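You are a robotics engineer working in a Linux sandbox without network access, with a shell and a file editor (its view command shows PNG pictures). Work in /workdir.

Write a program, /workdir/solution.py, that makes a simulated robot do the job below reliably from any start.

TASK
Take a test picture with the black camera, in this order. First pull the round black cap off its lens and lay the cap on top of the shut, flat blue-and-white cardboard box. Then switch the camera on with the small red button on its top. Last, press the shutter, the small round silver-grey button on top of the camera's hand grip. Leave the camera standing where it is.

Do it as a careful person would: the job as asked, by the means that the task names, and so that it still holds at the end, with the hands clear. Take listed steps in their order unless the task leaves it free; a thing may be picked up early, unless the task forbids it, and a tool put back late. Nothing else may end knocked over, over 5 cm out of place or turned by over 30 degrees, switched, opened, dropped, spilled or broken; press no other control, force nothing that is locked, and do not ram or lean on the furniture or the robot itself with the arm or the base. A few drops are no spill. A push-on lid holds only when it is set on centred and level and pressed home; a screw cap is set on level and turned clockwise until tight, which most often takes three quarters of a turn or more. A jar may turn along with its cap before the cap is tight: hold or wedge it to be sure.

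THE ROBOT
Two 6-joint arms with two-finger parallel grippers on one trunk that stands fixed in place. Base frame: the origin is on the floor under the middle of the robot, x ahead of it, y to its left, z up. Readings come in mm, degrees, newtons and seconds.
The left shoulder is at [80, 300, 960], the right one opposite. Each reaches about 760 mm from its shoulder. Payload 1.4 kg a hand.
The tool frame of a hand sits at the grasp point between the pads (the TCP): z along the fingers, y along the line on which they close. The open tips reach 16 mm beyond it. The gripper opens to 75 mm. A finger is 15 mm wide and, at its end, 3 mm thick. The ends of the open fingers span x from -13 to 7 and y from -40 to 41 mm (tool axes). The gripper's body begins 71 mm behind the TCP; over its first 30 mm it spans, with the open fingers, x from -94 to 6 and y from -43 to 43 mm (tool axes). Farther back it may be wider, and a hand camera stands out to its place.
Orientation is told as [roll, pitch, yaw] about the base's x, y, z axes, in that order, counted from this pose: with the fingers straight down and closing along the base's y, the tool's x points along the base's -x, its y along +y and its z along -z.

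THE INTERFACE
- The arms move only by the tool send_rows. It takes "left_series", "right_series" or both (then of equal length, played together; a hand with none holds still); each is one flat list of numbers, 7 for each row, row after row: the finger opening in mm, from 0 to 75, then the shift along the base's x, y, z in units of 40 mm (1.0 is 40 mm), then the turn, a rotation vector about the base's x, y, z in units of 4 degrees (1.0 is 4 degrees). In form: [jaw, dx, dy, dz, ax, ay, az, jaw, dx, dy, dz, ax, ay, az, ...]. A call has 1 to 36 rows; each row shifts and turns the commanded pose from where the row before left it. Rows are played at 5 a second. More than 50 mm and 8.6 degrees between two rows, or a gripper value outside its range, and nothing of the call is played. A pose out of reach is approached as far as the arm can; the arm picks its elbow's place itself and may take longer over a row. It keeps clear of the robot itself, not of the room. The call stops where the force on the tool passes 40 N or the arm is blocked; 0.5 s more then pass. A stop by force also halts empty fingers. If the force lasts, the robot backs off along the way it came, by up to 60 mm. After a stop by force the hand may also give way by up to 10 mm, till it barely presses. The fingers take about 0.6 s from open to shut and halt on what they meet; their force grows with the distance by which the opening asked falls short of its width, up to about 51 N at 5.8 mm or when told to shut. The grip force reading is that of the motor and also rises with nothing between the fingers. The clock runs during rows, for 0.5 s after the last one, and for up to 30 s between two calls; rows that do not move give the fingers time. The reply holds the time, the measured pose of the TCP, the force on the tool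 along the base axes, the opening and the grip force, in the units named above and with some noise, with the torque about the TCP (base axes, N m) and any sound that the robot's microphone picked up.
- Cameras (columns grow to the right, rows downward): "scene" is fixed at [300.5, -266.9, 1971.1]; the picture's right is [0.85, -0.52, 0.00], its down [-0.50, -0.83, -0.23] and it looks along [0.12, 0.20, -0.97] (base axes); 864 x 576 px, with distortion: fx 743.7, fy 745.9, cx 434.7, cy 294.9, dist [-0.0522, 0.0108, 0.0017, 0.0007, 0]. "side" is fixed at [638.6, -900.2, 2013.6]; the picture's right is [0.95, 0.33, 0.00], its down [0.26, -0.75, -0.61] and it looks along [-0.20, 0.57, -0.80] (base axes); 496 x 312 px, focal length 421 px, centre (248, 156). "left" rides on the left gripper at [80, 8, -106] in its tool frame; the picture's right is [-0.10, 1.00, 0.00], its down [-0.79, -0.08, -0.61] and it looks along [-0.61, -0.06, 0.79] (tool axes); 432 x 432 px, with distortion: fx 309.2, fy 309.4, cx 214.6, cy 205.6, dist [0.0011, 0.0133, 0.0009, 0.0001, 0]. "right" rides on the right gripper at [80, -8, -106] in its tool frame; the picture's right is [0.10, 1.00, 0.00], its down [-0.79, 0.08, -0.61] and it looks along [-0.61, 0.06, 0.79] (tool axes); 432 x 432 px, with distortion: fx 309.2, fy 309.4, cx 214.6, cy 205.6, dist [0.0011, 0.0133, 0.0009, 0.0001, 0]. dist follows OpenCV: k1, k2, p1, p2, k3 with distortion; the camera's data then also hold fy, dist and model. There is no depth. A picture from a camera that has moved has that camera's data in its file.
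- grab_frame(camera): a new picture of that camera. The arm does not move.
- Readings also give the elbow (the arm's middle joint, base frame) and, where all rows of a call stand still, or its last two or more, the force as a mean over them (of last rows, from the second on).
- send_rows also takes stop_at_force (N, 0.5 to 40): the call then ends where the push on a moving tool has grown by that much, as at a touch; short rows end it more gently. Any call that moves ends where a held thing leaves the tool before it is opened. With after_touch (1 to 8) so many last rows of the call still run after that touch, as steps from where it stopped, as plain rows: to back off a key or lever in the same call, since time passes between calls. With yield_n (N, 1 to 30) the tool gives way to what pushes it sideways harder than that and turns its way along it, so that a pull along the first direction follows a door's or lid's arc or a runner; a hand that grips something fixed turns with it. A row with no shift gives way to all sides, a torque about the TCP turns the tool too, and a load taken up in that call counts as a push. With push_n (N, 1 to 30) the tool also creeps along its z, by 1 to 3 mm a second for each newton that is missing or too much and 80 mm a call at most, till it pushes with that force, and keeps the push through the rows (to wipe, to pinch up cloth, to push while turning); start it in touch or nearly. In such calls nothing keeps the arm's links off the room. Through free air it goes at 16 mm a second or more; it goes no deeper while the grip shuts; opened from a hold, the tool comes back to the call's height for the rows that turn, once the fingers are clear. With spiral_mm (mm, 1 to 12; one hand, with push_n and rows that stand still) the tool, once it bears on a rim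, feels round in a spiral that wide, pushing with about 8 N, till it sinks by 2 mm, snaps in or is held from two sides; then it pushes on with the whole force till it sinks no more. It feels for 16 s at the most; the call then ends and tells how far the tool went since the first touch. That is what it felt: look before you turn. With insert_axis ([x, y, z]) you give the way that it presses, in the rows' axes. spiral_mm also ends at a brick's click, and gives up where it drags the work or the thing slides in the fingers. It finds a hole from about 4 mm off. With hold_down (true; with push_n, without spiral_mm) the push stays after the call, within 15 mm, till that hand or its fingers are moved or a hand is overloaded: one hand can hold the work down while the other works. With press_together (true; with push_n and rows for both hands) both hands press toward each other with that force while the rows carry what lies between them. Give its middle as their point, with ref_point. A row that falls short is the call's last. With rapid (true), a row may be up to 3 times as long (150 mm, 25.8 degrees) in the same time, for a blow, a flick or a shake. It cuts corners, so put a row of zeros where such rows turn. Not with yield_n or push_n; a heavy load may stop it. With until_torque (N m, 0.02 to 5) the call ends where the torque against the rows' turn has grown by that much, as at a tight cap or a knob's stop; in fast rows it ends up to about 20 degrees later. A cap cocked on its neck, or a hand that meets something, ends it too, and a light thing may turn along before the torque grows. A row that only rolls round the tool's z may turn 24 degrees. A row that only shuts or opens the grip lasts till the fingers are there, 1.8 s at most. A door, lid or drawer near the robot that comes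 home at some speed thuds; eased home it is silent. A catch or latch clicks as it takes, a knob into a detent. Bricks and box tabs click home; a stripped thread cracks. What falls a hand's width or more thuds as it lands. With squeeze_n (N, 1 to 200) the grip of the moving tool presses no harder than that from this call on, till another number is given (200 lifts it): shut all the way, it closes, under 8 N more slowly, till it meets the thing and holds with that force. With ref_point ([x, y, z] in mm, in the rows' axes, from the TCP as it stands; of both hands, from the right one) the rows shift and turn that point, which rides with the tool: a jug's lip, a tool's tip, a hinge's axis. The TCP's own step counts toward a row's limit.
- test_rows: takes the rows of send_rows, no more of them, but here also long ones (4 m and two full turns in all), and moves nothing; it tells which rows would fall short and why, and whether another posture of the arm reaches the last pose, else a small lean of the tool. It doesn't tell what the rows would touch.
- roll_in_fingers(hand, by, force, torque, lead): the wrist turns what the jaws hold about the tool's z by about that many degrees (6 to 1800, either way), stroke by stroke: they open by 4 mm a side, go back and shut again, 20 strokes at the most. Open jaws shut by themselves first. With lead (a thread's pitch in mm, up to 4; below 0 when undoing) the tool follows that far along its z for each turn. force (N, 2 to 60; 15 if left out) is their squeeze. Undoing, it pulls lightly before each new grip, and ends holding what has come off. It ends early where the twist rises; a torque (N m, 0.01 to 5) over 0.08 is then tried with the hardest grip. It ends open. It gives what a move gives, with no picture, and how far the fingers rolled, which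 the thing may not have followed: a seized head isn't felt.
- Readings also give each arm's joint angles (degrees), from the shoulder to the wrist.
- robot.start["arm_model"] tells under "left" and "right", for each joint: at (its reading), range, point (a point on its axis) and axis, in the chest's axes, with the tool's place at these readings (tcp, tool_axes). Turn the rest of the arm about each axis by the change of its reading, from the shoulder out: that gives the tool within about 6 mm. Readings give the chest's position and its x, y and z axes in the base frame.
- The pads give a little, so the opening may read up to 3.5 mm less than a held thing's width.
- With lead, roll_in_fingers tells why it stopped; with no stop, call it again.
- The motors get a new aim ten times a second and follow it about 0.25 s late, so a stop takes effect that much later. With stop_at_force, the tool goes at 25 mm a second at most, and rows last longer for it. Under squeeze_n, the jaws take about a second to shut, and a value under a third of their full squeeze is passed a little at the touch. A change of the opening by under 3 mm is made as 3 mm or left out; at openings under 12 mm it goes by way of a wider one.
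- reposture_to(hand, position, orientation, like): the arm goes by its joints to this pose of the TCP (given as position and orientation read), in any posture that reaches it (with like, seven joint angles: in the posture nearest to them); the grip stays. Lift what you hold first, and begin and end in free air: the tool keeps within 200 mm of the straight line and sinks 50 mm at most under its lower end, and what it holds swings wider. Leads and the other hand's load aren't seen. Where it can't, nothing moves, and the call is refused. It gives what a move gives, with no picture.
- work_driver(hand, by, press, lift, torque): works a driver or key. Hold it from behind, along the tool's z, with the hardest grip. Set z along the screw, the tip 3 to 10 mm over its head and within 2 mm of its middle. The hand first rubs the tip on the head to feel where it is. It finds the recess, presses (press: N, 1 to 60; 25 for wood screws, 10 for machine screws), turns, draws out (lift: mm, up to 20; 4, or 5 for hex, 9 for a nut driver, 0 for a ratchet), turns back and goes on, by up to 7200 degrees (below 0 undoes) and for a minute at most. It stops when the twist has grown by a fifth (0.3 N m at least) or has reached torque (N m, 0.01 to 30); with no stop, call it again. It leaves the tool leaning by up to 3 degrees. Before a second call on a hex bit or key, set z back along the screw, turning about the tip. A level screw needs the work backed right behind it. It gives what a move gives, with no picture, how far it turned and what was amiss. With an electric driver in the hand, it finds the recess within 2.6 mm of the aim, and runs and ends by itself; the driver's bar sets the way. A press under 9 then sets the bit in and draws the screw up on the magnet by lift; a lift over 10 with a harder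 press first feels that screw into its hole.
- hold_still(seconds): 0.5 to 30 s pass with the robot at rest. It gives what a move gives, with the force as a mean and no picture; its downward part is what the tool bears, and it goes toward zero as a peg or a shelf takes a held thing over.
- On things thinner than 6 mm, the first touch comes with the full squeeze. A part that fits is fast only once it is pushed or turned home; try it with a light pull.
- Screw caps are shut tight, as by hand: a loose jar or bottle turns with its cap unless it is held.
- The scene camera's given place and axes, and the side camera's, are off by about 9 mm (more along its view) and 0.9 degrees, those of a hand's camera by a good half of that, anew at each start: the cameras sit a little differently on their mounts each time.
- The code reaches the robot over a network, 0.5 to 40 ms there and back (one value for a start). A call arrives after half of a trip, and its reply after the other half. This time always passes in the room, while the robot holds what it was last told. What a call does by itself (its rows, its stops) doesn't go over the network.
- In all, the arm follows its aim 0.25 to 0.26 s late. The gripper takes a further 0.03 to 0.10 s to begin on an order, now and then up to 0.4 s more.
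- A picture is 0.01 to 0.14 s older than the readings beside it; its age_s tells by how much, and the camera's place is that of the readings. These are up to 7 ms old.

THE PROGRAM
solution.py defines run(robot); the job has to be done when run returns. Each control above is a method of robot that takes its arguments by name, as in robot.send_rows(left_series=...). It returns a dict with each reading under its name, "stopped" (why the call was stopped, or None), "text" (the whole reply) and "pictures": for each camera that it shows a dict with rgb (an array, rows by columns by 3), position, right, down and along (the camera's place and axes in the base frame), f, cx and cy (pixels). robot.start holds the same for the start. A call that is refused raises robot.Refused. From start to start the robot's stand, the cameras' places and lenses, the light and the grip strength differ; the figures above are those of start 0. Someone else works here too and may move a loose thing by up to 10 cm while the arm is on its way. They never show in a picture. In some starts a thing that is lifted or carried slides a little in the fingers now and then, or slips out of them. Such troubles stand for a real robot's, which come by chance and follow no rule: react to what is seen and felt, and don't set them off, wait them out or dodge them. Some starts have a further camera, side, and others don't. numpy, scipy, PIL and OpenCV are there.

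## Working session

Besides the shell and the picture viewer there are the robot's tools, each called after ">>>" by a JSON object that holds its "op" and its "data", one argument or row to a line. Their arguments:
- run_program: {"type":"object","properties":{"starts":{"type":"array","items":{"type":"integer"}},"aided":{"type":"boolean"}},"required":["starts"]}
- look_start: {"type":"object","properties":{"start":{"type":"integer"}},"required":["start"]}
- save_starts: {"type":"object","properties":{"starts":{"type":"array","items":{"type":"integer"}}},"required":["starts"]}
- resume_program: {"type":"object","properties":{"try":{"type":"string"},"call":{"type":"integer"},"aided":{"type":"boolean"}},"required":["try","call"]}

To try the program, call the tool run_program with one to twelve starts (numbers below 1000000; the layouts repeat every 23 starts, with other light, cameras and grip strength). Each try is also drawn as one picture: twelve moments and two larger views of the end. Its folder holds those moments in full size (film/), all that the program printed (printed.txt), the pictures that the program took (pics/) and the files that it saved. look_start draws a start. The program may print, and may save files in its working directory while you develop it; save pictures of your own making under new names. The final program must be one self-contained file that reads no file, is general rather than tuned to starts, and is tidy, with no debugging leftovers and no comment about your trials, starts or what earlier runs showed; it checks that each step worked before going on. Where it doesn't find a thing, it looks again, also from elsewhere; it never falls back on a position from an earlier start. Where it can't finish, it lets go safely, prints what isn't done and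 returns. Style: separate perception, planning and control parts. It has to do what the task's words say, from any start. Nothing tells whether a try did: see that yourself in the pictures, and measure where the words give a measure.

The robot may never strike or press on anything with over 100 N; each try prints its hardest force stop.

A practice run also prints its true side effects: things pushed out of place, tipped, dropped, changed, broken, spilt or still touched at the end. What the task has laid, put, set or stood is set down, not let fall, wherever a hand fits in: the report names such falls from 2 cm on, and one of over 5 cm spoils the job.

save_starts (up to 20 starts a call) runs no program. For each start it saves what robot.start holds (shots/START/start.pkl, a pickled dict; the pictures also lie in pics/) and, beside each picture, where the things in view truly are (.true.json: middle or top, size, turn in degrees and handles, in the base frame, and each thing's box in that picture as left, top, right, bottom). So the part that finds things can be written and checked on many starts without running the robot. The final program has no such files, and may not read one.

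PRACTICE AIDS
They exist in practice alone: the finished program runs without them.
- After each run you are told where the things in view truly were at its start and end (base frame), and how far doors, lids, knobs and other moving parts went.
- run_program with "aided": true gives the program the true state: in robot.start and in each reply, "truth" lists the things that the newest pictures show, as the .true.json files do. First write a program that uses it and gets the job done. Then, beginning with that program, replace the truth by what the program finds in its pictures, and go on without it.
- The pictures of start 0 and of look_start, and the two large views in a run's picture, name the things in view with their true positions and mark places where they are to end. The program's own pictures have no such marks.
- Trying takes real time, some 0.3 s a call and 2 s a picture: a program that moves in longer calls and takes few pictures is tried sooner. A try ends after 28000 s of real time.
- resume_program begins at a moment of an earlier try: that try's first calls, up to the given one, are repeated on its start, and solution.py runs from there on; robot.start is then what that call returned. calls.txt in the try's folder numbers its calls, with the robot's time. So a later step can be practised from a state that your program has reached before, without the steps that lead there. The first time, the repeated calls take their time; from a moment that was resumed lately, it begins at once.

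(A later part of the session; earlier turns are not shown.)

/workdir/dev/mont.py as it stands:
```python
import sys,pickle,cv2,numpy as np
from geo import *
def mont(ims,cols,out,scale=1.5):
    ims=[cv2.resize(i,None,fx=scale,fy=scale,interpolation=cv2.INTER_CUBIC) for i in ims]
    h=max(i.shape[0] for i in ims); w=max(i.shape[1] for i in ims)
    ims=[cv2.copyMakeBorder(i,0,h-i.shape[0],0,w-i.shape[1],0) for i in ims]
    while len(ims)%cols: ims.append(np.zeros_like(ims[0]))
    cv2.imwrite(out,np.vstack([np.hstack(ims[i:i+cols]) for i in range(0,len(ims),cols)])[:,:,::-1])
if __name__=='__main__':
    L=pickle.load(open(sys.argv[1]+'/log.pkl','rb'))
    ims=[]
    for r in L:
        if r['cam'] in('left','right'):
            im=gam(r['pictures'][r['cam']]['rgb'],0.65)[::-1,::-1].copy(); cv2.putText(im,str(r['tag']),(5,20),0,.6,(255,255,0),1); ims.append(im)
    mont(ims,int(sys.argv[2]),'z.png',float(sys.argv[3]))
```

```bash
cd /workdir/dev && cat p_fing.py p_find.py p_kin.py p_plan.py
```

```text
# Outline of the finger on the tool's +y side as its hand camera sees it: up the inner face, over the tip, down the back.
FINGER_OUTLINE = np.array([[-37.4, 1.1, -21.0], [-7.2, 0.0, 14.4], [4.7, 0.2, 15.8],
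                           [5.8, 2.6, 15.3], [5.7, 7.5, -12.0], [5.8, 24.3, -52.5]])
FINGER_POINTS_PER_EDGE = (14, 5, 2, 8, 14)


def finger_edges(gap):
    """Points along both fingers' outlines in the tool frame, and for each a neighbour further along."""
    points, further = [], []
    for start, end, count in zip(FINGER_OUTLINE, FINGER_OUTLINE[1:], FINGER_POINTS_PER_EDGE):
        points.append(start + np.outer((np.arange(count) + 0.5) / count, end - start))
        further.append(points[-1] + 0.1 * unit(end - start))
    points, further = (np.vstack(part) + EY * gap / 2 for part in (points, further))
    mirror = np.array([1, -1, 1])
    return np.vstack([points, further * mirror]), np.vstack([further, points * mirror])


def edge_profiles(view, points, further, reach):
    """Pixels and normals of outline points, and the rise in brightness across the outline within reach pixels."""
    pixels = view.project(points)
    along = view.project(further) - pixels
    normals = np.stack([along[:, 1], -along[:, 0]], axis=1) / np.linalg.norm(along, axis=1, keepdims=True)
    steps = np.arange(-reach - 0.5, reach + 1, 0.5)
    values = sample(blurred(view.grey, 0.8), pixels[:, None] + normals[:, None] * steps[:, None])
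    return pixels, normals, values[:, 2:] - values[:, :-2]


def strongest_edges(rise):
    """For each profile, how high its strongest edge is and how many pixels off the middle."""
    best = np.clip(rise.argmax(axis=1), 1, rise.shape[1] - 2)
    a, b, c = (rise[np.arange(len(rise)), best + k] for k in (-1, 0, 1))
    offset = best + np.clip(0.5 * (a - c) / np.minimum(a - 2 * b + c, -1e-6), -1, 1) - rise.shape[1] // 2
    return b, offset / 2


def fit_fingers(shots):
    """Where the tool truly is in its hand camera's frame, from (view, tool pose as read, gap) of a few pictures.

    Returns the correction for the camera's given pose and the share of the outline that was seen at its place.
    """
    def outlines(x):
        for view, tool, gap in shots:
            seen = tool @ Pose(x[:3], turn(x[3:]))
            yield (view, *map(seen, finger_edges(gap)))

    x = np.zeros(6)
    for span, step, softness in ((12, 2, 3.0), (3, 1, 1.5)):
        line = np.arange(-span, span + 1, step)
        shifts = x[:3] + np.stack(np.meshgrid(line, line, line), axis=-1).reshape(-1, 3)
        total = 0
        for (view, points, further), (_, tool, _) in zip(outlines(np.zeros(6)), shots):
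            _, normals, _ = edge_profiles(view, points, further, 1)
            pixels = view.project(points + (shifts @ tool.R.T)[:, None])
            image = blurred(np.log(view.grey + 20), softness)
            rise = sample(image, pixels + softness * normals) - sample(image, pixels - softness * normals)
            total = total + np.tanh(2 * rise).sum(axis=1)
        x[:3] = shifts[np.argmax(total)]
    for reach in (5, 3, 2):
        edges = []
        for view, points, further in outlines(x):
            pixels, normals, rise = edge_profiles(view, points, further, reach)
            height, offset = strongest_edges(rise)
            edges.append((pixels + normals * offset[:, None], normals, np.clip(height / 10, 0, 1) * view.holds(pixels, 4)))

        def misses(x):
            return np.concatenate([((view.project(points) - pixels) * normals).sum(axis=1)
                                   for (view, points, _), (pixels, normals, _) in zip(outlines(x), edges)])

        weights = np.concatenate([weight for _, _, weight in edges])

        def cost(x):
            miss = misses(x) / 0.5
            return np.r_[weights * miss / (1 + miss ** 2) ** 0.35, x[:3] / 6, x[3:] / 0.4]

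        x = least_squares(cost, x).x
    view, tool, _ = shots[0]
    mount = tool.inverse() @ view.pose
    fix = mount.inverse() @ Pose(x[:3], turn(x[3:])).inverse() @ mount
    return fix, np.mean((np.abs(misses(x)) < 1) & (weights > 0.5))




COUNTER_HEIGHT = 900.0
LENS_HEIGHT = 37.0
CAP_RADIUS, CAP_THICKNESS = 29.5, 9.0
LID_HEIGHT = 40.0
LID_HALF = np.array([88.0, 102.0])
WORK_MIDDLE, WORK_HALF = np.array([530.0, 0.0, 0.0]), (330, 800)


class Overhead:
    """A picture redrawn as from straight above a level frame; rows run along its x and columns along its y."""

    def __init__(self, view, frame, half, step):
        self.frame, self.step = frame, step
        self.points = frame(level_grid(half, step))
        pixels = view.project(self.points)
        self.seen = view.holds(pixels)
        coarseness = step * view.focal[0] / np.linalg.norm(view.pose.p - frame.p)
        self.rgb = sample(blurred(view.rgb, max(0.3, 0.4 * coarseness)), pixels) * self.seen[..., None] + 8
        total = self.rgb.sum(axis=2)
        self.light = np.log(total)
        self.red = (2 * self.rgb[..., 0] - self.rgb[..., 1] - self.rgb[..., 2]) / total
        self.blue = 3 * (self.rgb[..., 2] - self.rgb[..., 0]) / total

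    def match(self, image, pattern, weight, grain):
        """For each cell, how well the image around it matches the pattern."""
        rows, cols = np.array(pattern.shape) // 2
        return correlation(cv2.copyMakeBorder(image, rows, rows, cols, cols, cv2.BORDER_REPLICATE), pattern, weight, grain)

    def peaks(self, scores, count, apart):
        """The highest scores that lie at least that far apart, with their places."""
        width = 2 * round(apart / self.step) + 1
        tops = (scores == cv2.dilate(scores, np.ones((width, width)))) & self.seen
        order = np.argsort(-scores[tops])[:count]
        return list(zip(scores[tops][order], self.points[tops][order]))


def level_grid(half, step):
    rows, cols = (np.arange(-(h // step), h // step + 1) * step for h in half)
    return np.stack(np.meshgrid(rows, cols, [0.0], indexing="ij"), axis=-1)[:, :, 0]


def spot_camera(view):
    """Rough pose of the camera, from its red button and the two light discs that go with it; None if unseen."""
    height = COUNTER_HEIGHT + LENS_HEIGHT + POWER_BUTTON[2]
    top = Overhead(view, Pose(WORK_MIDDLE + height * EZ), WORK_HALF, 1.5)
    discs = [mark for mark in BODY_MARKS if mark.name in ("power", "shutter", "dial")]

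    def rated(pose):
        if not all(mark.in_sight(view, pose) for mark in discs):
            return 0.0
        reach = max(1, round(3 * view.focal[0] / np.linalg.norm(view.pose.p - pose.p)))
        return np.mean([mark.scores(view, pose, reach, 0.7).max() for mark in discs])

    def about(button, headings):
        return [Pose(button - turn(h * EZ) @ POWER_BUTTON, turn(h * EZ)) for h in headings]

    poses = [max(about(button, range(-180, 180, 6)), key=rated)
             for redness, button in top.peaks(blurred(top.red, 2) - blurred(top.red, 7), 4, 15) if redness > 0.06]
    best = max(poses, key=rated, default=None)
    if best is None or rated(best) < 0.72:
        return None
    return best


def lid_drawing(points):
    """Brightness and blueness of the box's lid and of the dark counter around it, at points of the lid's frame."""
    x, y = points[..., 0], points[..., 1]
    lid = (np.abs(x) < LID_HALF[0]) & (np.abs(y) < LID_HALF[1])
    icon = ((np.abs(x + 1) < 29) & (np.abs(y - 70) < 23)) | ((np.abs(x - 37) < 9) & (np.abs(y - 70) < 8))
    band, name = lid & (y > 35) & ~icon, (np.abs(x + 1) < 7) & (np.abs(y + 45) < 40)
    light = np.select([icon, band, name, lid], [-0.2, 0.7, 0.8, 1.1], 0.0)
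    return blurred(light.astype(np.float32), 0.8), blurred((band + 0.3 * name).astype(np.float32), 0.8)


def spot_box(view):
    """Pose of the middle of the box's lid, from its blue band and white field; None if unseen."""
    def search(frame, half, step, headings):
        top, found = Overhead(view, frame, half, step), []
        for heading in headings:
            points = level_grid((150, 150), step) @ turn(heading * EZ)
            weight = np.all(np.abs(points[..., :2]) < LID_HALF + 12, axis=-1)
            light, blue = lid_drawing(points)
            scores = (top.match(top.light, light, weight, 0.1) + top.match(top.blue, blue, weight, 0.05)) / 2
            found += [(score, Pose(place, turn(heading * EZ))) for score, place in top.peaks(scores, 1, 30)]
        return max(found, key=lambda item: item[0], default=(0.0, frame))

    score, lid = search(Pose(WORK_MIDDLE + (COUNTER_HEIGHT + LID_HEIGHT) * EZ), WORK_HALF, 8.0, range(-180, 180, 10))
    score, lid = search(Pose(lid.p), (150, 150), 3.0, lid.heading + np.arange(-8, 9, 2))
    return lid if score > 0.66 else None


# =============================================================================
# Planning
# =============================================================================

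class Kinematics:
    """An arm's joints as the robot describes them, for telling what is within reach and how the arm gives."""

    STIFFNESS = np.array([80, 80, 80, 10, 10, 10])  # N m per radian
    ELBOW_LEAST = 22.0

    def __init__(self, start, hand):
        model = start["arm_model"][hand]
        chest = Pose(start["chest position"], np.array(start["chest axes"]).T)
        self.used = [i for i, (low, high) in enumerate(model["range"]) if high > low]
        self.home, self.limits = np.array(model["at"])[self.used], np.array(model["range"])[self.used]
        self.points = chest(np.array(model["point"])[self.used])
        self.axes = np.array([chest.R @ unit(model["axis"][i]) for i in self.used])
        self.tool = chest @ Pose(model["tcp"], Rotation.from_matrix(np.array(model["tool_axes"]).T).as_matrix())

    def forward(self, joints):
        """The tool's pose and its change per degree of each joint."""
        link, points, axes = Pose(), [], []
        for point, axis, R in zip(self.points, self.axes, turn(self.axes * (joints - self.home)[:, None])):
            points.append(link(point))
            axes.append(link.R @ axis)
            link = link @ Pose(point - R @ point, R)
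        tool = link @ self.tool
        return tool, np.hstack([np.radians(np.cross(axes, tool.p - np.array(points))), axes]).T

    def solve(self, goal, joints=None, margin=3.0):
        """Joint angles near the given ones that reach the goal with the margin to spare, or None."""
        joints = self.home if joints is None else joints
        low, high = self.limits[:, 0] + margin, self.limits[:, 1] - margin
        low[2] = max(low[2], self.ELBOW_LEAST)
        scale = np.array([1, 1, 1, 3, 3, 3])
        for _ in range(25):
            tool, jacobian = self.forward(joints)
            miss = np.concatenate(tool.offset_to(goal)) * scale
            if np.linalg.norm(miss) < 0.3 and np.all((low <= joints) & (joints <= high)):
                return joints
            jacobian = jacobian * scale[:, None]
            step = np.linalg.solve(jacobian.T @ jacobian + 0.02 * np.eye(len(joints)), jacobian.T @ miss)
            joints, before = np.clip(joints + step * min(1, 35 / (np.abs(step).max() + 1e-9)), low, high), joints
            if np.abs(joints - before).max() < 0.01:
                break
        return None

    def reaches(self, *goals):
        return all(self.solve(goal) is not None for goal in goals)

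    def sweep(self, start, goal, count=10):
        """Poses on the way from one pose to another when all joints turn evenly."""
        first, last = self.solve(start, margin=0), self.solve(goal, margin=0)
        if first is None or last is None:
            return [goal]
        return [self.forward(first + (last - first) * k / count)[0] for k in range(1, count)] + [goal]

    def pressing(self, joints, force):
        """Where the soft arm has to aim so that it stays at these joints with its fingertip bearing down that hard."""
        tool, jacobian = self.forward(joints)
        push = -force * EZ
        torques = np.degrees(jacobian[:3]).T @ push / 1000 + jacobian[3:].T @ np.cross(tool.R @ FINGERTIP / 1000, push)
        return self.forward(joints + np.degrees(torques / self.STIFFNESS))[0]


FINGERTIP = np.array([6.5, 0.0, 16.0])  # the corner of the shut fingers that touches first when they lean forward
PAD_CORNER = np.array([-7.0, 0.0, 15.5])  # the corner of the pads that reaches furthest onto the cap
PRISM_TOP = np.array([66.0, 0.0, 58.0])
SIDE = {"left": 1, "right": -1}
CARRY_HEIGHT = 150.0  # of the cap's middle over the lens: it clears tall mugs


def tool_at(place, point, heading, lean):
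    """The tool's pose that has one of its points at the place."""
    axes = tool_axes(heading, lean)
    return Pose(place - axes @ point, axes)


def raised(hand):
    return Pose([290, SIDE[hand] * 300, 1000], tool_axes(0, 0))


def lookout(hand):
    return Pose([330, SIDE[hand] * 250, 1090], tool_axes(0, 45))


# Leaning no further than this, the hand camera stays above the counter.
CAP_GRASP = tool_at(np.array([0.3, 0, 0.0]), PAD_CORNER, 0, 60)


def plan_touch(kinematics, camera, place, headings):
    """The steepest pose, in the camera's frame, in which the fingertip can come down on a place of the camera."""
    for lean in (38, 44, 50, 56):
        for heading in headings:
            touch = tool_at(place, FINGERTIP, heading, lean)
            if kinematics.reaches(camera @ touch, camera @ touch.moved((12, 10, 30))):
                return touch
    raise Trouble("the camera is out of reach")


def plan_set_down(kinematics, lid, cap_in_tool):
    """The tool's pose that has the held cap lying well inside the lid, as flat as the arm's reach allows."""
    toward_arm = unit((kinematics.points[0] - lid.p) * [1, 1, 0])
    spots = lid(level_grid(LID_HALF - CAP_RADIUS - 20, 12.0).reshape(-1, 3))
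    spots = sorted(spots, key=lambda spot: np.linalg.norm(spot - lid.p - 25 * toward_arm))
    outward = np.degrees(np.arctan2(-toward_arm[1], -toward_arm[0]))
    for tilt in (0, 15, 30):
        height = CAP_THICKNESS / 2 + CAP_RADIUS * np.sin(np.radians(tilt))
        for spot in spots[:20]:
            for heading in outward - np.arange(120, 50, -8):
                axes = turn(tilt * np.cross(EZ, toward_arm)) @ turn(heading * EZ) @ turn(90 * EY)
                tool = Pose(spot + height * EZ, axes) @ cap_in_tool.inverse()
                if kinematics.reaches(tool.moved(30 * EZ), tool.moved(-15 * EZ)):
                    return tool
    raise Trouble("the box is out of reach")
```

```bash
cd /workdir/dev && cat p_ctrl.py d_wrap.py nt.sh vp.py
```

```text
# =============================================================================
# Control
# =============================================================================

class Trouble(Exception):
    """A step did not work."""


class Arm:
    """One arm: its readings, its motions and its hand camera."""

    def __init__(self, robot, hand, sounds):
        self.robot, self.hand, self.sounds = robot, hand, sounds
        self.kinematics = Kinematics(robot.start, hand)
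        self.jaw, self.mount_fix = 75.0, Pose()
        self.force, self.braced_at = 0.0, None
        self.read(robot.start)
        self.finger_shots = [(View(robot.start["pictures"][hand]), self.pose, self.gap)]

    def read(self, reply):
        angles = Rotation.from_euler("xyz", reply[f"{self.hand}_orientation"], degrees=True)
        self.pose = Pose(reply[f"{self.hand}_position"], angles.as_matrix() @ FINGERS_DOWN)
        self.joints = np.array(reply[f"{self.hand}_joint angles"])[self.kinematics.used]
        self.gap = reply[f"{self.hand}_finger_gap"]

    def play(self, poses, step, rest, **options):
        """Changes the arm's aim by the steps between the poses, then lets it settle for some rows."""
        rows = []
        for start, end in zip(poses, poses[1:]):
            shift, rotation = start.offset_to(end)
            count = int(np.ceil(max(np.linalg.norm(shift) / step, np.linalg.norm(rotation) / 6, 1)))
            rows += [[self.jaw, *(shift / count / 40), *(rotation / count / 4)]] * count
        rows += [[self.jaw, 0, 0, 0, 0, 0, 0]] * rest
        for first in range(0, len(rows), 36):
            series = [float(value) for row in rows[first:first + 36] for value in row]
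            reply = self.robot.send_rows(**{f"{self.hand}_series": series}, **options)
            self.read(reply)
            self.sounds.append(str(reply.get("heard")))
            if reply["stopped"]:
                raise Trouble(f"the {self.hand} arm was stopped: {reply['stopped']}")

    def move(self, *goals, step=25.0):
        self.play([self.pose, *goals], step, rest=2)

    def shift(self, by, step=25.0):
        self.move(self.pose.moved(by), step=step)

    def set_jaw(self, opening, **options):
        self.jaw = opening
        self.play([], 1.0, rest=6, **options)

    def bear_down(self, force):
        """Presses the fingertip straight down with about that many newtons; 0 takes the load off."""
        if self.force == 0:
            self.braced_at = self.joints
        forces = np.linspace(self.force, force, 2 + int(abs(force - self.force) / 2))
        self.force = force
        self.play([self.kinematics.pressing(self.braced_at, f) for f in forces], 25.0, rest=2)

    def picture(self):
        reply = self.robot.grab_frame(camera=self.hand)
        self.sounds.append(str(reply.get("heard")))
        return reply["pictures"][self.hand]

    def look(self):
        return View(self.picture(), self.mount_fix)

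    def calibrate(self):
        """Finds the open fingers in the hand camera's picture, so that what it sees is measured from them."""
        self.finger_shots = self.finger_shots[-2:] + [(View(self.picture()), self.pose, self.gap)]
        self.mount_fix, share = fit_fingers(self.finger_shots)
        return share > 0.4


class Job:
    def __init__(self, robot):
        self.robot, self.sounds = robot, []
        self.left, self.right = Arm(robot, "left", self.sounds), Arm(robot, "right", self.sounds)
        self.marks = CAP_MARKS + BODY_MARKS

    def overview(self, name="scene"):
        return View(self.robot.grab_frame(camera=name)["pictures"][name])

    def heard(self, sound, since):
        return any(sound in item for item in self.sounds[since:])

    def see_camera(self, arm, guess, reach=25):
        camera, found = fit_marks(arm.look(), guess, self.marks, reach)
        if len(found) < 4:
            raise Trouble("the camera is not where it was")
        return camera

    def home_in(self, arm, camera, target, run_up, tolerance):
        """Brings the tool to a pose in the camera's frame, always over the same run-up, so that friction acts alike."""
        arm.move(camera @ target.moved(1.5 * np.array(run_up)))
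        camera = self.see_camera(arm, camera, 45)
        arm.move(camera @ target.moved(0.6 * np.array(run_up)), step=6)
        camera = self.see_camera(arm, camera)
        arm.move(camera @ target, step=5)
        for _ in range(5):
            camera = self.see_camera(arm, camera)
            if np.linalg.norm(arm.pose.p - camera(target.p)) < tolerance:
                return camera
            arm.move(camera @ target.moved(run_up), camera @ target, step=5)
        raise Trouble("the hand does not settle at its place")

    def touch(self, place, headings, tolerance):
        arm = self.left
        target = plan_touch(arm.kinematics, self.camera, place, headings)
        arm.jaw = 0.0
        arm.move(self.camera @ tool_at(place + (-35, 30, 55), FINGERTIP, headings[0], 42))
        self.camera = self.see_camera(arm, self.camera, 70)
        self.camera = self.home_in(arm, self.camera, target, (9, 7, 18), tolerance)

    def hold_camera(self):
        arm = self.left
        target = plan_touch(arm.kinematics, self.camera, PRISM_TOP, (-52,))
        arm.jaw = 0.0
        arm.move(self.camera @ target.moved((-45, 55, 45)))
        self.camera = self.see_camera(arm, self.camera, 70)
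        arm.move(self.camera @ target.moved((-20, 25, 18)), step=12)
        self.camera = self.see_camera(arm, self.camera)
        arm.move(self.camera @ target.moved((4, 4, 20)), self.camera @ target.moved((0, 0, 8)), step=6)
        arm.move(self.camera @ target, step=4)
        self.dbg()
        arm.bear_down(9)
        self.dbg()

    def dbg(self):
        c, f = fit_marks(self.left.look(), self.camera, self.marks, 20)
        note("      tip", c.inverse()(self.left.pose(FINGERTIP)), len(f))

    def lift_finger(self):
        self.left.bear_down(0)
        self.left.shift(45 * EZ, step=12)

    def pull_cap(self):
        arm = self.right
        camera = self.camera
        arm.move(camera @ tool_at(np.array([-70, -60, 85]), PAD_CORNER, 0, 52), camera @ CAP_GRASP.moved((-60, 0, 15)))
        arm.calibrate()
        camera = self.see_camera(arm, camera, 70)
        camera = self.home_in(arm, camera, CAP_GRASP, (-20, 0, 0), 1.5)
        arm.set_jaw(0, squeeze_n=25)
        if abs(arm.gap - 2 * CAP_RADIUS) > 4:
            raise Trouble("the fingers missed the cap")
        camera = self.see_camera(arm, camera)
        note("      corner", camera.inverse()(arm.pose(PAD_CORNER)))
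        since, gripped = len(self.sounds), arm.pose
        for _ in range(12):
            arm.shift(camera.R @ (-3, 0, 0.4), step=3)
            if self.heard("pop", since):
                break
            if np.linalg.norm(arm.pose.p - gripped.p) > 8:
                raise Trouble("the camera follows the cap")
        arm.move(gripped.moved(camera.R @ (-18, 0, 2)), step=6)
        self.dbg()
        arm.look()
        arm.shift(camera.R @ (-10, 0, 12), step=8)
        return camera

    def set_down(self, camera):
        arm = self.right
        cap, found = fit_marks(arm.look(), arm.pose @ CAP_GRASP.inverse(), CAP_MARKS, 25, (3, 3, 3, 6, 6, 6))
        cap_in_tool = arm.pose.inverse() @ cap
        arm.move(camera @ CAP_GRASP.moved((-30, 0, CARRY_HEIGHT)))
        lid = spot_box(self.overview())
        lid = lid.moved(camera.p - self.sighted.p)
        goal = plan_set_down(arm.kinematics, lid, cap_in_tool)
        over = Pose([goal.p[0] - 40, goal.p[1], arm.pose.p[2]], tool_axes(-30, 45))
        arm.move(over)
        arm.move(*arm.kinematics.sweep(over, goal.moved(30 * EZ)), step=20)
        arm.move(goal.moved(20 * EZ), step=5)
        lag = 0.0
        for _ in range(12):
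            before = arm.pose.p[2]
            arm.shift(-6 * EZ, step=3)
            lag = max(0.0, lag + 6 - (before - arm.pose.p[2]))
            if lag > 12:
                break
        arm.look()
        arm.shift(0.7 * lag * EZ, step=5)
        arm.set_jaw(75)
        arm.look()
        arm.move(goal.moved(35 * EZ), step=8)
        arm.look()
        arm.move(*arm.kinematics.sweep(arm.pose, over), lookout("right"))
        self.overview()

    def press(self, button):
        arm = self.left
        self.touch(button + (1.3, -0.7, 2.0), (-28, -38, -18), 2.0)
        since = len(self.sounds)
        for force in (2.5, 4, 5.5, 7):
            clicked = self.heard("click", since)
            arm.bear_down(force)
            if clicked:
                break
        self.dbg()
        self.lift_finger()
        return self.heard("click", since)

    def carry_out(self):
        for arm in (self.left, self.right):
            arm.move(raised(arm.hand), lookout(arm.hand))
            arm.calibrate()
        self.camera = self.sighted = spot_camera(self.overview())
        self.hold_camera()
        camera = self.pull_cap()
        self.left.look()
        self.lift_finger()
        self.left.move(lookout("left"))
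        self.marks = BODY_MARKS
        self.set_down(camera)
        print(self.press(POWER_BUTTON), self.press(SHUTTER_BUTTON))
        self.left.look()
        self.left.move(lookout("left"))
        self.overview("side")


def run(robot):
    Job(robot).carry_out()


import pickle, traceback, sys
np.set_printoptions(precision=1, suppress=True, linewidth=200)
_run = run
def run(robot):
    LOG=[]; NOTES=[]
    def note(*a): NOTES.append(' '.join(str(x) for x in a))
    def where():
        return '/'.join(f.name for f in traceback.extract_stack()[:-2] if f.name not in('run','<module>','play','carry_out','picture','send_rows','grab_frame','<lambda>','attempt') and 'solution' in f.filename)
    def tr(r):
        return [(t['name'].split()[-1],t['centre'],t.get('yaw'),t.get('tilt')) for t in r.get('truth',[]) if t['name'] in('lens cap','camera','camera box')]
    class W:
        start=robot.start; Refused=robot.Refused; n=0
        def __getattr__(s,k): return getattr(robot,k)
        def send_rows(s,**kw):
            r=robot.send_rows(**kw); W.n+=1; h='left' if 'left_series' in kw else 'right'
            note(W.n,h[0],where(),'t',r['time_s'],'at',np.array(r[h+'_position']),'F',np.array(r[h+'_wrist_force']),'gap',r[h+'_finger_gap'],'q',np.array(r[h+'_joint angles']).round()[[0,1,3,4,5,6]],r['stopped'] or '',r.get('heard') or '')
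            W.last=r; return r
        def grab_frame(s,camera):
            r=robot.grab_frame(camera=camera); W.n+=1
            LOG.append(dict(r,cam=camera,tag=f'{W.n} '+where().split('/')[0],n=W.n,reading={k:v for k,v in getattr(W,'last',robot.start).items() if k not in('pictures','truth','arm_model')})); note(W.n,'  pic',camera,where(),r.get('heard') or '',tr(r) or ''); return r
    def traced(name,show):
        f=globals()[name]
        def g(*a,**k):
            out=f(*a,**k); note('     ',name,show(out,a)); return out
        globals()[name]=g
    P=lambda p:None if p is None else (p.p,turn_vector(p.R))
    traced('fit_marks',lambda o,a:(P(o[0]),len(o[1]))); traced('fit_fingers',lambda o,a:(o[0].p,round(o[1],2)))
    for n in ('spot_camera','spot_box','plan_set_down','spot_cap'):
        if n in globals(): traced(n,lambda o,a:P(o))
    globals()['note']=note
    try: _run(W())
    except Exception as e: print('EXC',repr(e),traceback.extract_tb(e.__traceback__)[-1][1:3]); note(traceback.format_exc())
    finally:
        pickle.dump(LOG,open('log.pkl','wb')); open('notes.txt','w').write('\n'.join(NOTES).replace('array','')+'\n')
# usage: nt.sh run from to
awk -v a=$2 -v b=$3 '/^[0-9]+ /{n=$1} n>=a&&n<=b' /workdir/runs/$1/notes.txt | grep -v '^  *File\|^    [a-zA-Z~]\|^  *~\|^Traceback' | grep -v "^[0-9]*   pic" | sed -e 's/np.float64//; s/[()]//g; s/  */ /g' | cut -c1-165
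import sys,pickle
from mont import *
run=sys.argv[1]; ns=[int(x) for x in sys.argv[2].split(',')]
L=pickle.load(open(f'../runs/{run}/log.pkl','rb')); ims=[]
for r in L:
    if r['n'] in ns:
        im=gam(r['pictures'][r['cam']]['rgb'],.65)
        im=(im[::-1,::-1] if r['cam'] in('left','right') else cv2.resize(im,None,fx=432/im.shape[0],fy=432/im.shape[0])).copy()
        cv2.putText(im,r['tag'],(5,20),0,.6,(255,255,0),1); ims.append(im)
w=int(sys.argv[3]) if len(sys.argv)>3 else 1730
rows=[[]]
for im in ims:
    if sum(i.shape[1] for i in rows[-1])+im.shape[1]>w: rows.append([])
    rows[-1].append(im)
rows=[np.hstack(r) for r in rows]; W=max(r.shape[1] for r in rows)
cv2.imwrite('z.png',np.vstack([cv2.copyMakeBorder(r,0,0,0,W-r.shape[1],0) for r in rows])[:,:,::-1])
```

```bash
cd /workdir/dev && sh nt.sh 014_start2 0 200; ls ../runs; ls ../runs/014_start2; cat ../runs/014_start2/printed.txt
```

```text
1 l move t 3.6 at [ 329.4 251. 1089.8] F [2.1 0.9 2.6] gap 74.9 q [ 15. -26. 108. 55. 100. 10.] 
 fit_fingers [ 1.9, -0.2, -2.5], 0.92
3 r move t 7.3 at [ 329.7 -251.2 1091. ] F [ 1.9 -0.5 2. ] gap 74.9 q [ 15. -25. 107. 55. 100. 11.] 
 fit_fingers [3.7, 3. , 0.9], 0.6
 spot_camera [423.1, -13.6, 937. ], [0., 0., 0.]
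6 l hold_camera/move t 11.7 at [ 442.4 46.9 1058.1] F [-4.9 2.8 -3.9] gap 0.0 q [ 30. 18. 71. 54. 77. -17.] 
 fit_marks [439.8, -22. , 943.7], [-1.3, -4.4, -1.2], 10
8 l hold_camera/move t 13.9 at [ 472.2 8.1 1038.6] F [-5.2 4.1 -2.2] gap 0.0 q [ 33. 27. 64. 50. 78. -17.] 
 fit_marks [439.3, -22. , 942.7], [-1.3, -4.5, -0.9], 9
10 l hold_camera/move t 17.0 at [ 500.4 -19.2 1028.4] F [ 2.8 -1.5 1.8] gap 0.0 q [ 34. 36. 54. 50. 80. -17.] 
11 l hold_camera/move t 18.3 at [ 499.4 -19.3 1021.2] F [ 5.9 -3.2 3.7] gap 0.0 q [ 34. 35. 57. 47. 80. -16.] 
 fit_marks [438. , -22.3, 942.4], [-2.1, -4.5, -1.3], 6
 tip [70.4 -1.8 57.1] 6
13 l hold_camera/bear_down t 20.6 at [ 497.5 -18.7 1018. ] F [ 2. -1.4 8.5] gap 0.0 q [ 34. 34. 58. 47. 80. -16.] 
 fit_marks [436.4, -21.2, 939.5], [-1.6, -4.1, -1.1], 6
 tip [69.5 -2. 57.3] 6
15 r pull_cap/move t 24.3 at [359.6 -20.4 956.9] F [-0.5 -1.4 2.2] gap 74.9 q [ 59. 6. 122. 6. 142. 36.] 
 fit_fingers [3.2, 3.4, 0.8], 0.62
 fit_marks [443.5, -19.2, 931.5], [-4.3, -0.5, 0.1], 8
18 r pull_cap/home_in/move t 26.1 at [394.9 -21.1 928.8] F [-2.3 -2.5 0.1] gap 74.9 q [ 54. 14. 117. 4. 137. 31.] 
 fit_marks [444.5, -17.9, 931.8], [-4.1, -0.4, 0.1], 6
20 r pull_cap/home_in/move t 28.0 at [417.3 -17.7 933.2] F [-2.5 -2.1 -0.2] gap 74.9 q [ 51. 16. 114. 3. 134. 29.] 
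 fit_marks [444.1, -18. , 931.5], [-4.4, -0.1, 0.2], 6
22 r pull_cap/home_in/move t 29.7 at [426.8 -16.8 933.6] F [-3.6 -2.8 0.3] gap 74.9 q [ 50. 17. 112. 4. 133. 28.] 
 fit_marks [444.1, -17.8, 932. ], [-4.4, -0. , 0.2], 6
24 r pull_cap/set_jaw t 32.4 at [427.8 -17.2 933.5] F [-2.2 -2.1 0.4] gap 57.8 q [ 50. 17. 112. 4. 133. 28.] 
 fit_marks [443.6, -17.4, 931.9], [-4.4, -0.1, -0. ], 5
 corner [ 1.1 0.2 -0. ]
26 r pull_cap/shift/move t 33.9 at [426.7 -16. 933.7] F [-0.4 -1. 0.8] gap 57.8 q [ 50. 17. 112. 4. 133. 28.] 
27 r pull_cap/shift/move t 35.2 at [426.4 -15.7 933.7] F [2.2 0.2 0.3] gap 57.8 q [ 50. 17. 112. 4. 133. 28.] 
28 r pull_cap/shift/move t 36.6 at [424.4 -15.6 933.3] F [ 3.1 3.3 -1.3] gap 57.8 q [ 50. 17. 112. 4. 134. 28.] pop
29 r pull_cap/move t 38.1 at [409.3 -15.9 932.7] F [ 2.5 3. -0.9] gap 57.8 q [ 52. 15. 114. 5. 134. 30.] 
 fit_marks [436.3, -20.9, 939.6], [-1.4, -4. , -1.1], 6
 tip [69.5 -2.1 57.5] 6
32 r pull_cap/shift/move t 39.8 at [397.2 -17.5 939.7] F [ 1.4 0.1 -2.4] gap 57.8 q [ 53. 13. 114. 9. 135. 31.] 
34 l lift_finger/bear_down t 41.8 at [ 498.4 -18.4 1020.8] F [0.7 0.2 0.4] gap 0.0 q [ 34. 34. 58. 46. 80. -16.] 
35 l lift_finger/shift/move t 43.5 at [ 495.7 -17. 1071.5] F [-5.9 4.6 -5.5] gap 0.0 q [ 34. 39. 39. 61. 80. -16.] 
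36 l move t 47.1 at [ 332.1 248.2 1087.4] F [ 1.4 -1.5 3.1] gap 0.0 q [ 15. -25. 108. 54. 100. 10.] 
 fit_marks [413. , -17.3, 938.2], [-4.8, 0.7, 0.9], 3
38 r set_down/move t 49.3 at [ 394.8 -6.3 1093.4] F [-1.6 -3.8 -2.9] gap 57.8 q [ 55. 11. 82. 43. 137. 33.] 
 spot_box [ 525., -419., 940.], [ 0., 0., -14.]
 plan_set_down [ 521.3, -417.9, 955.2], [-150.5, -63.5, -40.1]
40 r set_down/move t 53.8 at [ 482.5 -415.9 1090.1] F [-3.2 0.9 -2.7] gap 57.8 q [-12. 9. 78. 49. 104. 13.] 
41 r set_down/move t 60.2 at [ 519.7 -416.6 985.2] F [-4.2 3.1 -1.9] gap 57.8 q [-28. 33. 71. 67. 61. 107.] 
42 r set_down/move t 61.7 at [ 521.4 -417.9 980.5] F [-0.6 0.2 0.8] gap 57.8 q [-29. 33. 72. 66. 61. 108.] 
43 r set_down/shift/move t 63.0 at [ 521.9 -418.4 976.1] F [-0.3 1.3 1.5] gap 57.8 q [-29. 33. 73. 65. 61. 108.] 
44 r set_down/shift/move t 64.4 at [ 521.9 -418. 967.8] F [ 0.4 -0.1 1.2] gap 57.8 q [-28. 33. 74. 63. 61. 108.] 
45 r set_down/shift/move t 65.7 at [ 522.7 -418.6 962.9] F [0. 0. 1.1] gap 57.8 q [-29. 34. 75. 62. 61. 108.] 
46 r set_down/shift/move t 67.0 at [ 522.8 -418.6 957.1] F [-0.3 -0.4 1.3] gap 57.8 q [-29. 34. 76. 61. 61. 108.] 
47 r set_down/shift/move t 68.4 at [ 522.9 -418.9 953.6] F [ 0.3 -1.3 2.4] gap 57.8 q [-29. 34. 77. 60. 61. 108.] 
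48 r set_down/shift/move t 69.7 at [ 523.8 -418.1 951.7] F [ 1.3 -1.4 3.6] gap 57.8 q [-29. 34. 78. 59. 60. 108.] 
49 r set_down/shift/move t 71.1 at [ 524.9 -417. 951.2] F [ 0.5 -1.9 5. ] gap 57.8 q [-29. 34. 79. 58. 59. 108.] 
51 r set_down/shift/move t 72.4 at [ 525. -416.7 951.5] F [-3.1 1.6 0.5] gap 57.8 q [-29. 34. 78. 58. 59. 108.] 
52 r set_down/set_jaw t 74.4 at [ 523.6 -417.7 950. ] F [-4.1 3.3 -0.3] gap 74.9 q [-29. 34. 78. 58. 60. 108.] 
54 r set_down/move t 76.6 at [ 519.9 -418.8 984. ] F [-3.7 2.4 -0.6] gap 74.9 q [-29. 34. 69. 69. 62. 108.] 
56 r set_down/move t 84.3 at [ 350.6 -266.4 1091.3] F [ 2.6 -1.6 3.1] gap 74.9 q [ 11. -23. 107. 51. 100. 10.] 
57 r set_down/move t 85.5 at [ 334.1 -249.2 1091.3] F [ 1.9 -0.6 0.9] gap 74.9 q [ 15. -26. 108. 53. 100. 10.] 
59 l press/touch/move t 88.3 at [ 450.7 69.3 1052.5] F [-4. 2.2 -1.8] gap 0.0 q [32. 9. 88. 37. 94. 2.] 
 fit_marks [438. , -19.8, 945.7], [-0.9, -4.3, -0.6], 7
61 l press/touch/home_in/move t 90.1 at [ 505.8 43.8 1037.5] F [-5.2 3. -2.7] gap 0.0 q [30. 25. 68. 43. 92. 0.] 
 fit_marks [439.8, -17.8, 942.1], [-1. , -4.5, -0.5], 7
63 l press/touch/home_in/move t 92.3 at [ 502. 43.9 1008. ] F [ 2.6 -1.1 1.7] gap 0.0 q [31. 26. 74. 40. 92. 1.] 
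 fit_marks [437.1, -20.2, 942.4], [-1.1, -4.3, -0.8], 7
65 l press/touch/home_in/move t 94.2 at [ 493.6 34.8 1002.5] F [ 4.8 -3. 1.8] gap 0.0 q [32. 24. 78. 36. 93. 2.] 
 fit_marks [436.3, -20.3, 943.3], [-1.2, -4.2, -0.6], 6
67 l press/touch/home_in/move t 97.3 at [ 491.5 36.2 1002.8] F [ 5.3 -2.8 2. ] gap 0.0 q [32. 24. 78. 36. 93. 2.] 
 fit_marks [436.1, -20.4, 943.5], [-1.3, -4.1, -0.6], 7
69 l press/bear_down t 98.9 at [489.7 37.3 999.9] F [ 2.5 -1.8 2.4] gap 0.0 q [32. 23. 79. 36. 93. 2.] click
70 l press/bear_down t 100.1 at [489.5 37. 999.3] F [ 2.5 -0.6 2.7] gap 0.0 q [32. 23. 79. 36. 93. 2.] 
 fit_marks [434.9, -20.3, 942.5], [-1.3, -3.6, -0.5], 6
 tip [61.7 54.5 37.9] 6
72 l press/lift_finger/bear_down t 101.9 at [ 489.8 37.3 1003.3] F [-1.4 1.2 -1.5] gap 0.0 q [32. 23. 79. 36. 93. 2.] 
73 l press/lift_finger/shift/move t 103.7 at [ 489.1 37.4 1055.8] F [-3.2 2.5 -1.7] gap 0.0 q [32. 24. 66. 47. 93. 2.] 
74 l press/touch/move t 105.2 at [ 429.4 67.8 1047.9] F [ 4.1 -2.3 2.2] gap 0.0 q [33. 6. 92. 38. 94. 3.] 
 fit_marks [437.8, -20. , 947.1], [-1. , -4.2, -0.5], 7
76 l press/touch/home_in/move t 107.0 at [ 480.8 45.5 1041.2] F [-5.8 1.8 -3. ] gap 0.0 q [32. 19. 76. 41. 93. 2.] 
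 fit_marks [439.4, -18.4, 943.6], [-1. , -4.3, -0.4], 7
78 l press/touch/home_in/move t 109.2 at [ 478.2 44.6 1014.2] F [0.7 0.4 0.9] gap 0.0 q [32. 20. 80. 38. 94. 2.] 
 fit_marks [436.6, -19.9, 943.5], [-1.1, -4.3, -0.6], 7
80 l press/touch/home_in/move t 111.2 at [472.6 37.5 999.7] F [ 3.9 -1.4 2.7] gap 0.0 q [34. 20. 84. 35. 95. 3.] click
 fit_marks [434.7, -19.7, 944.1], [-1.2, -4.6, -0.4], 5
82 l press/touch/home_in/move t 114.4 at [ 465.6 37.7 1001.2] F [ 4.5 -2. 3.3] gap 0.0 q [34. 18. 86. 33. 94. 3.] click
 fit_marks [435.5, -20.8, 944.5], [-1.2, -4.4, -0.6], 5
84 l press/touch/home_in/move t 117.5 at [ 465.3 34.5 1005.1] F [1.5 0. 2.5] gap 0.0 q [34. 18. 85. 34. 94. 4.] 
 fit_marks [435.8, -20.4, 944.4], [-1.2, -4.6, -0.5], 6
86 l press/touch/home_in/move t 120.7 at [ 467.6 36.1 1004.8] F [1.4 0.1 2.2] gap 0.0 q [34. 18. 85. 34. 95. 3.] 
 fit_marks [435.9, -20.1, 944.1], [-1.2, -4.5, -0.5], 6
88 l press/bear_down t 122.2 at [ 466. 36.9 1000.8] F [-0.9 1.5 1.1] gap 0.0 q [34. 18. 86. 34. 95. 4.] 
89 l press/bear_down t 123.4 at [465.5 36.7 998.8] F [0.6 0.3 3.3] gap 0.0 q [34. 19. 86. 34. 95. 4.] click
90 l press/bear_down t 124.5 at [465.6 36.8 998.3] F [-1.9 1.4 3.7] gap 0.0 q [34. 19. 86. 34. 95. 4.] 
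 fit_marks [434.6, -20.1, 942.7], [-1.1, -4.1, -0.7], 5
 tip [38.4 54.1 37.7] 5
92 l press/lift_finger/bear_down t 126.3 at [ 466. 36.7 1000.7] F [-2.3 2.5 -1.3] gap 0.0 q [34. 19. 86. 34. 95. 4.] 
93 l press/lift_finger/shift/move t 128.0 at [ 467.1 36.6 1048.1] F [-4.4 3.9 -3.1] gap 0.0 q [34. 19. 74. 44. 95. 4.] 
95 l move t 131.2 at [ 330.9 246.3 1089.4] F [ 1.7 -0.6 3. ] gap 0.0 q [ 16. -26. 108. 54. 101. 12.] 
003_start2
004_start0
005_start1
005_start2
005_start3
005_start5
006_start2
007_start2
008_start2
009_start2
010_start0
010_start2
010_start6
011_start0
011_start1
011_start2
012_start2
013_start2
014_start2
calls.txt
film
film.png
log.pkl
notes.txt
pics
printed.txt
solution.py
True True
```

View /workdir/start0/pics/000_scene.png

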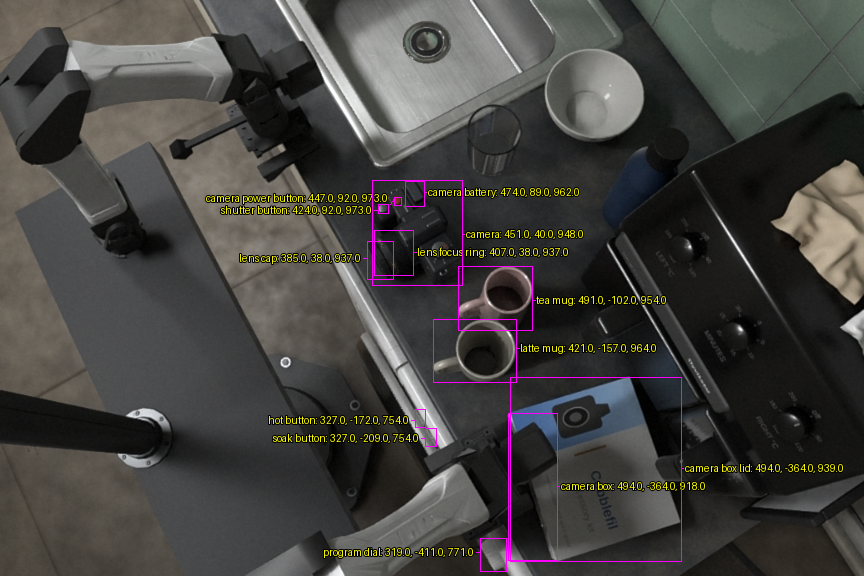

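```bash
cd /workdir/dev && grep "pic" ../runs/014_start2/notes.txt | awk '{print $1,$3,$4}' | tr '\n' ';' ; python3 vp.py 014_start2 37,50,53,55,39,58
```

```text
2 left calibrate;4 right calibrate;5 scene overview;7 left hold_camera/see_camera/look;9 left hold_camera/see_camera/look;12 left hold_camera/dbg/look;14 left hold_camera/dbg/look;16 right pull_cap/calibrate;17 right pull_cap/see_camera/look;19 right pull_cap/home_in/see_camera/look;21 right pull_cap/home_in/see_camera/look;23 right pull_cap/home_in/see_camera/look;25 right pull_cap/see_camera/look;30 left pull_cap/dbg/look;31 right pull_cap/look;33 left look;37 right set_down/look;39 scene set_down/overview;50 right set_down/look;53 right set_down/look;55 right set_down/look;58 scene set_down/overview;60 left press/touch/see_camera/look;62 left press/touch/home_in/see_camera/look;64 left press/touch/home_in/see_camera/look;66 left press/touch/home_in/see_camera/look;68 left press/touch/home_in/see_camera/look;71 left press/dbg/look;75 left press/touch/see_camera/look;77 left press/touch/home_in/see_camera/look;79 left press/touch/home_in/see_camera/look;81 left press/touch/home_in/see_camera/look;83 left press/touch/home_in/see_camera/look;85 left press/touch/home_in/see_camera/look;87 left press/touch/home_in/see_camera/look;91 left press/dbg/look;94 left look;96 side overview;
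```

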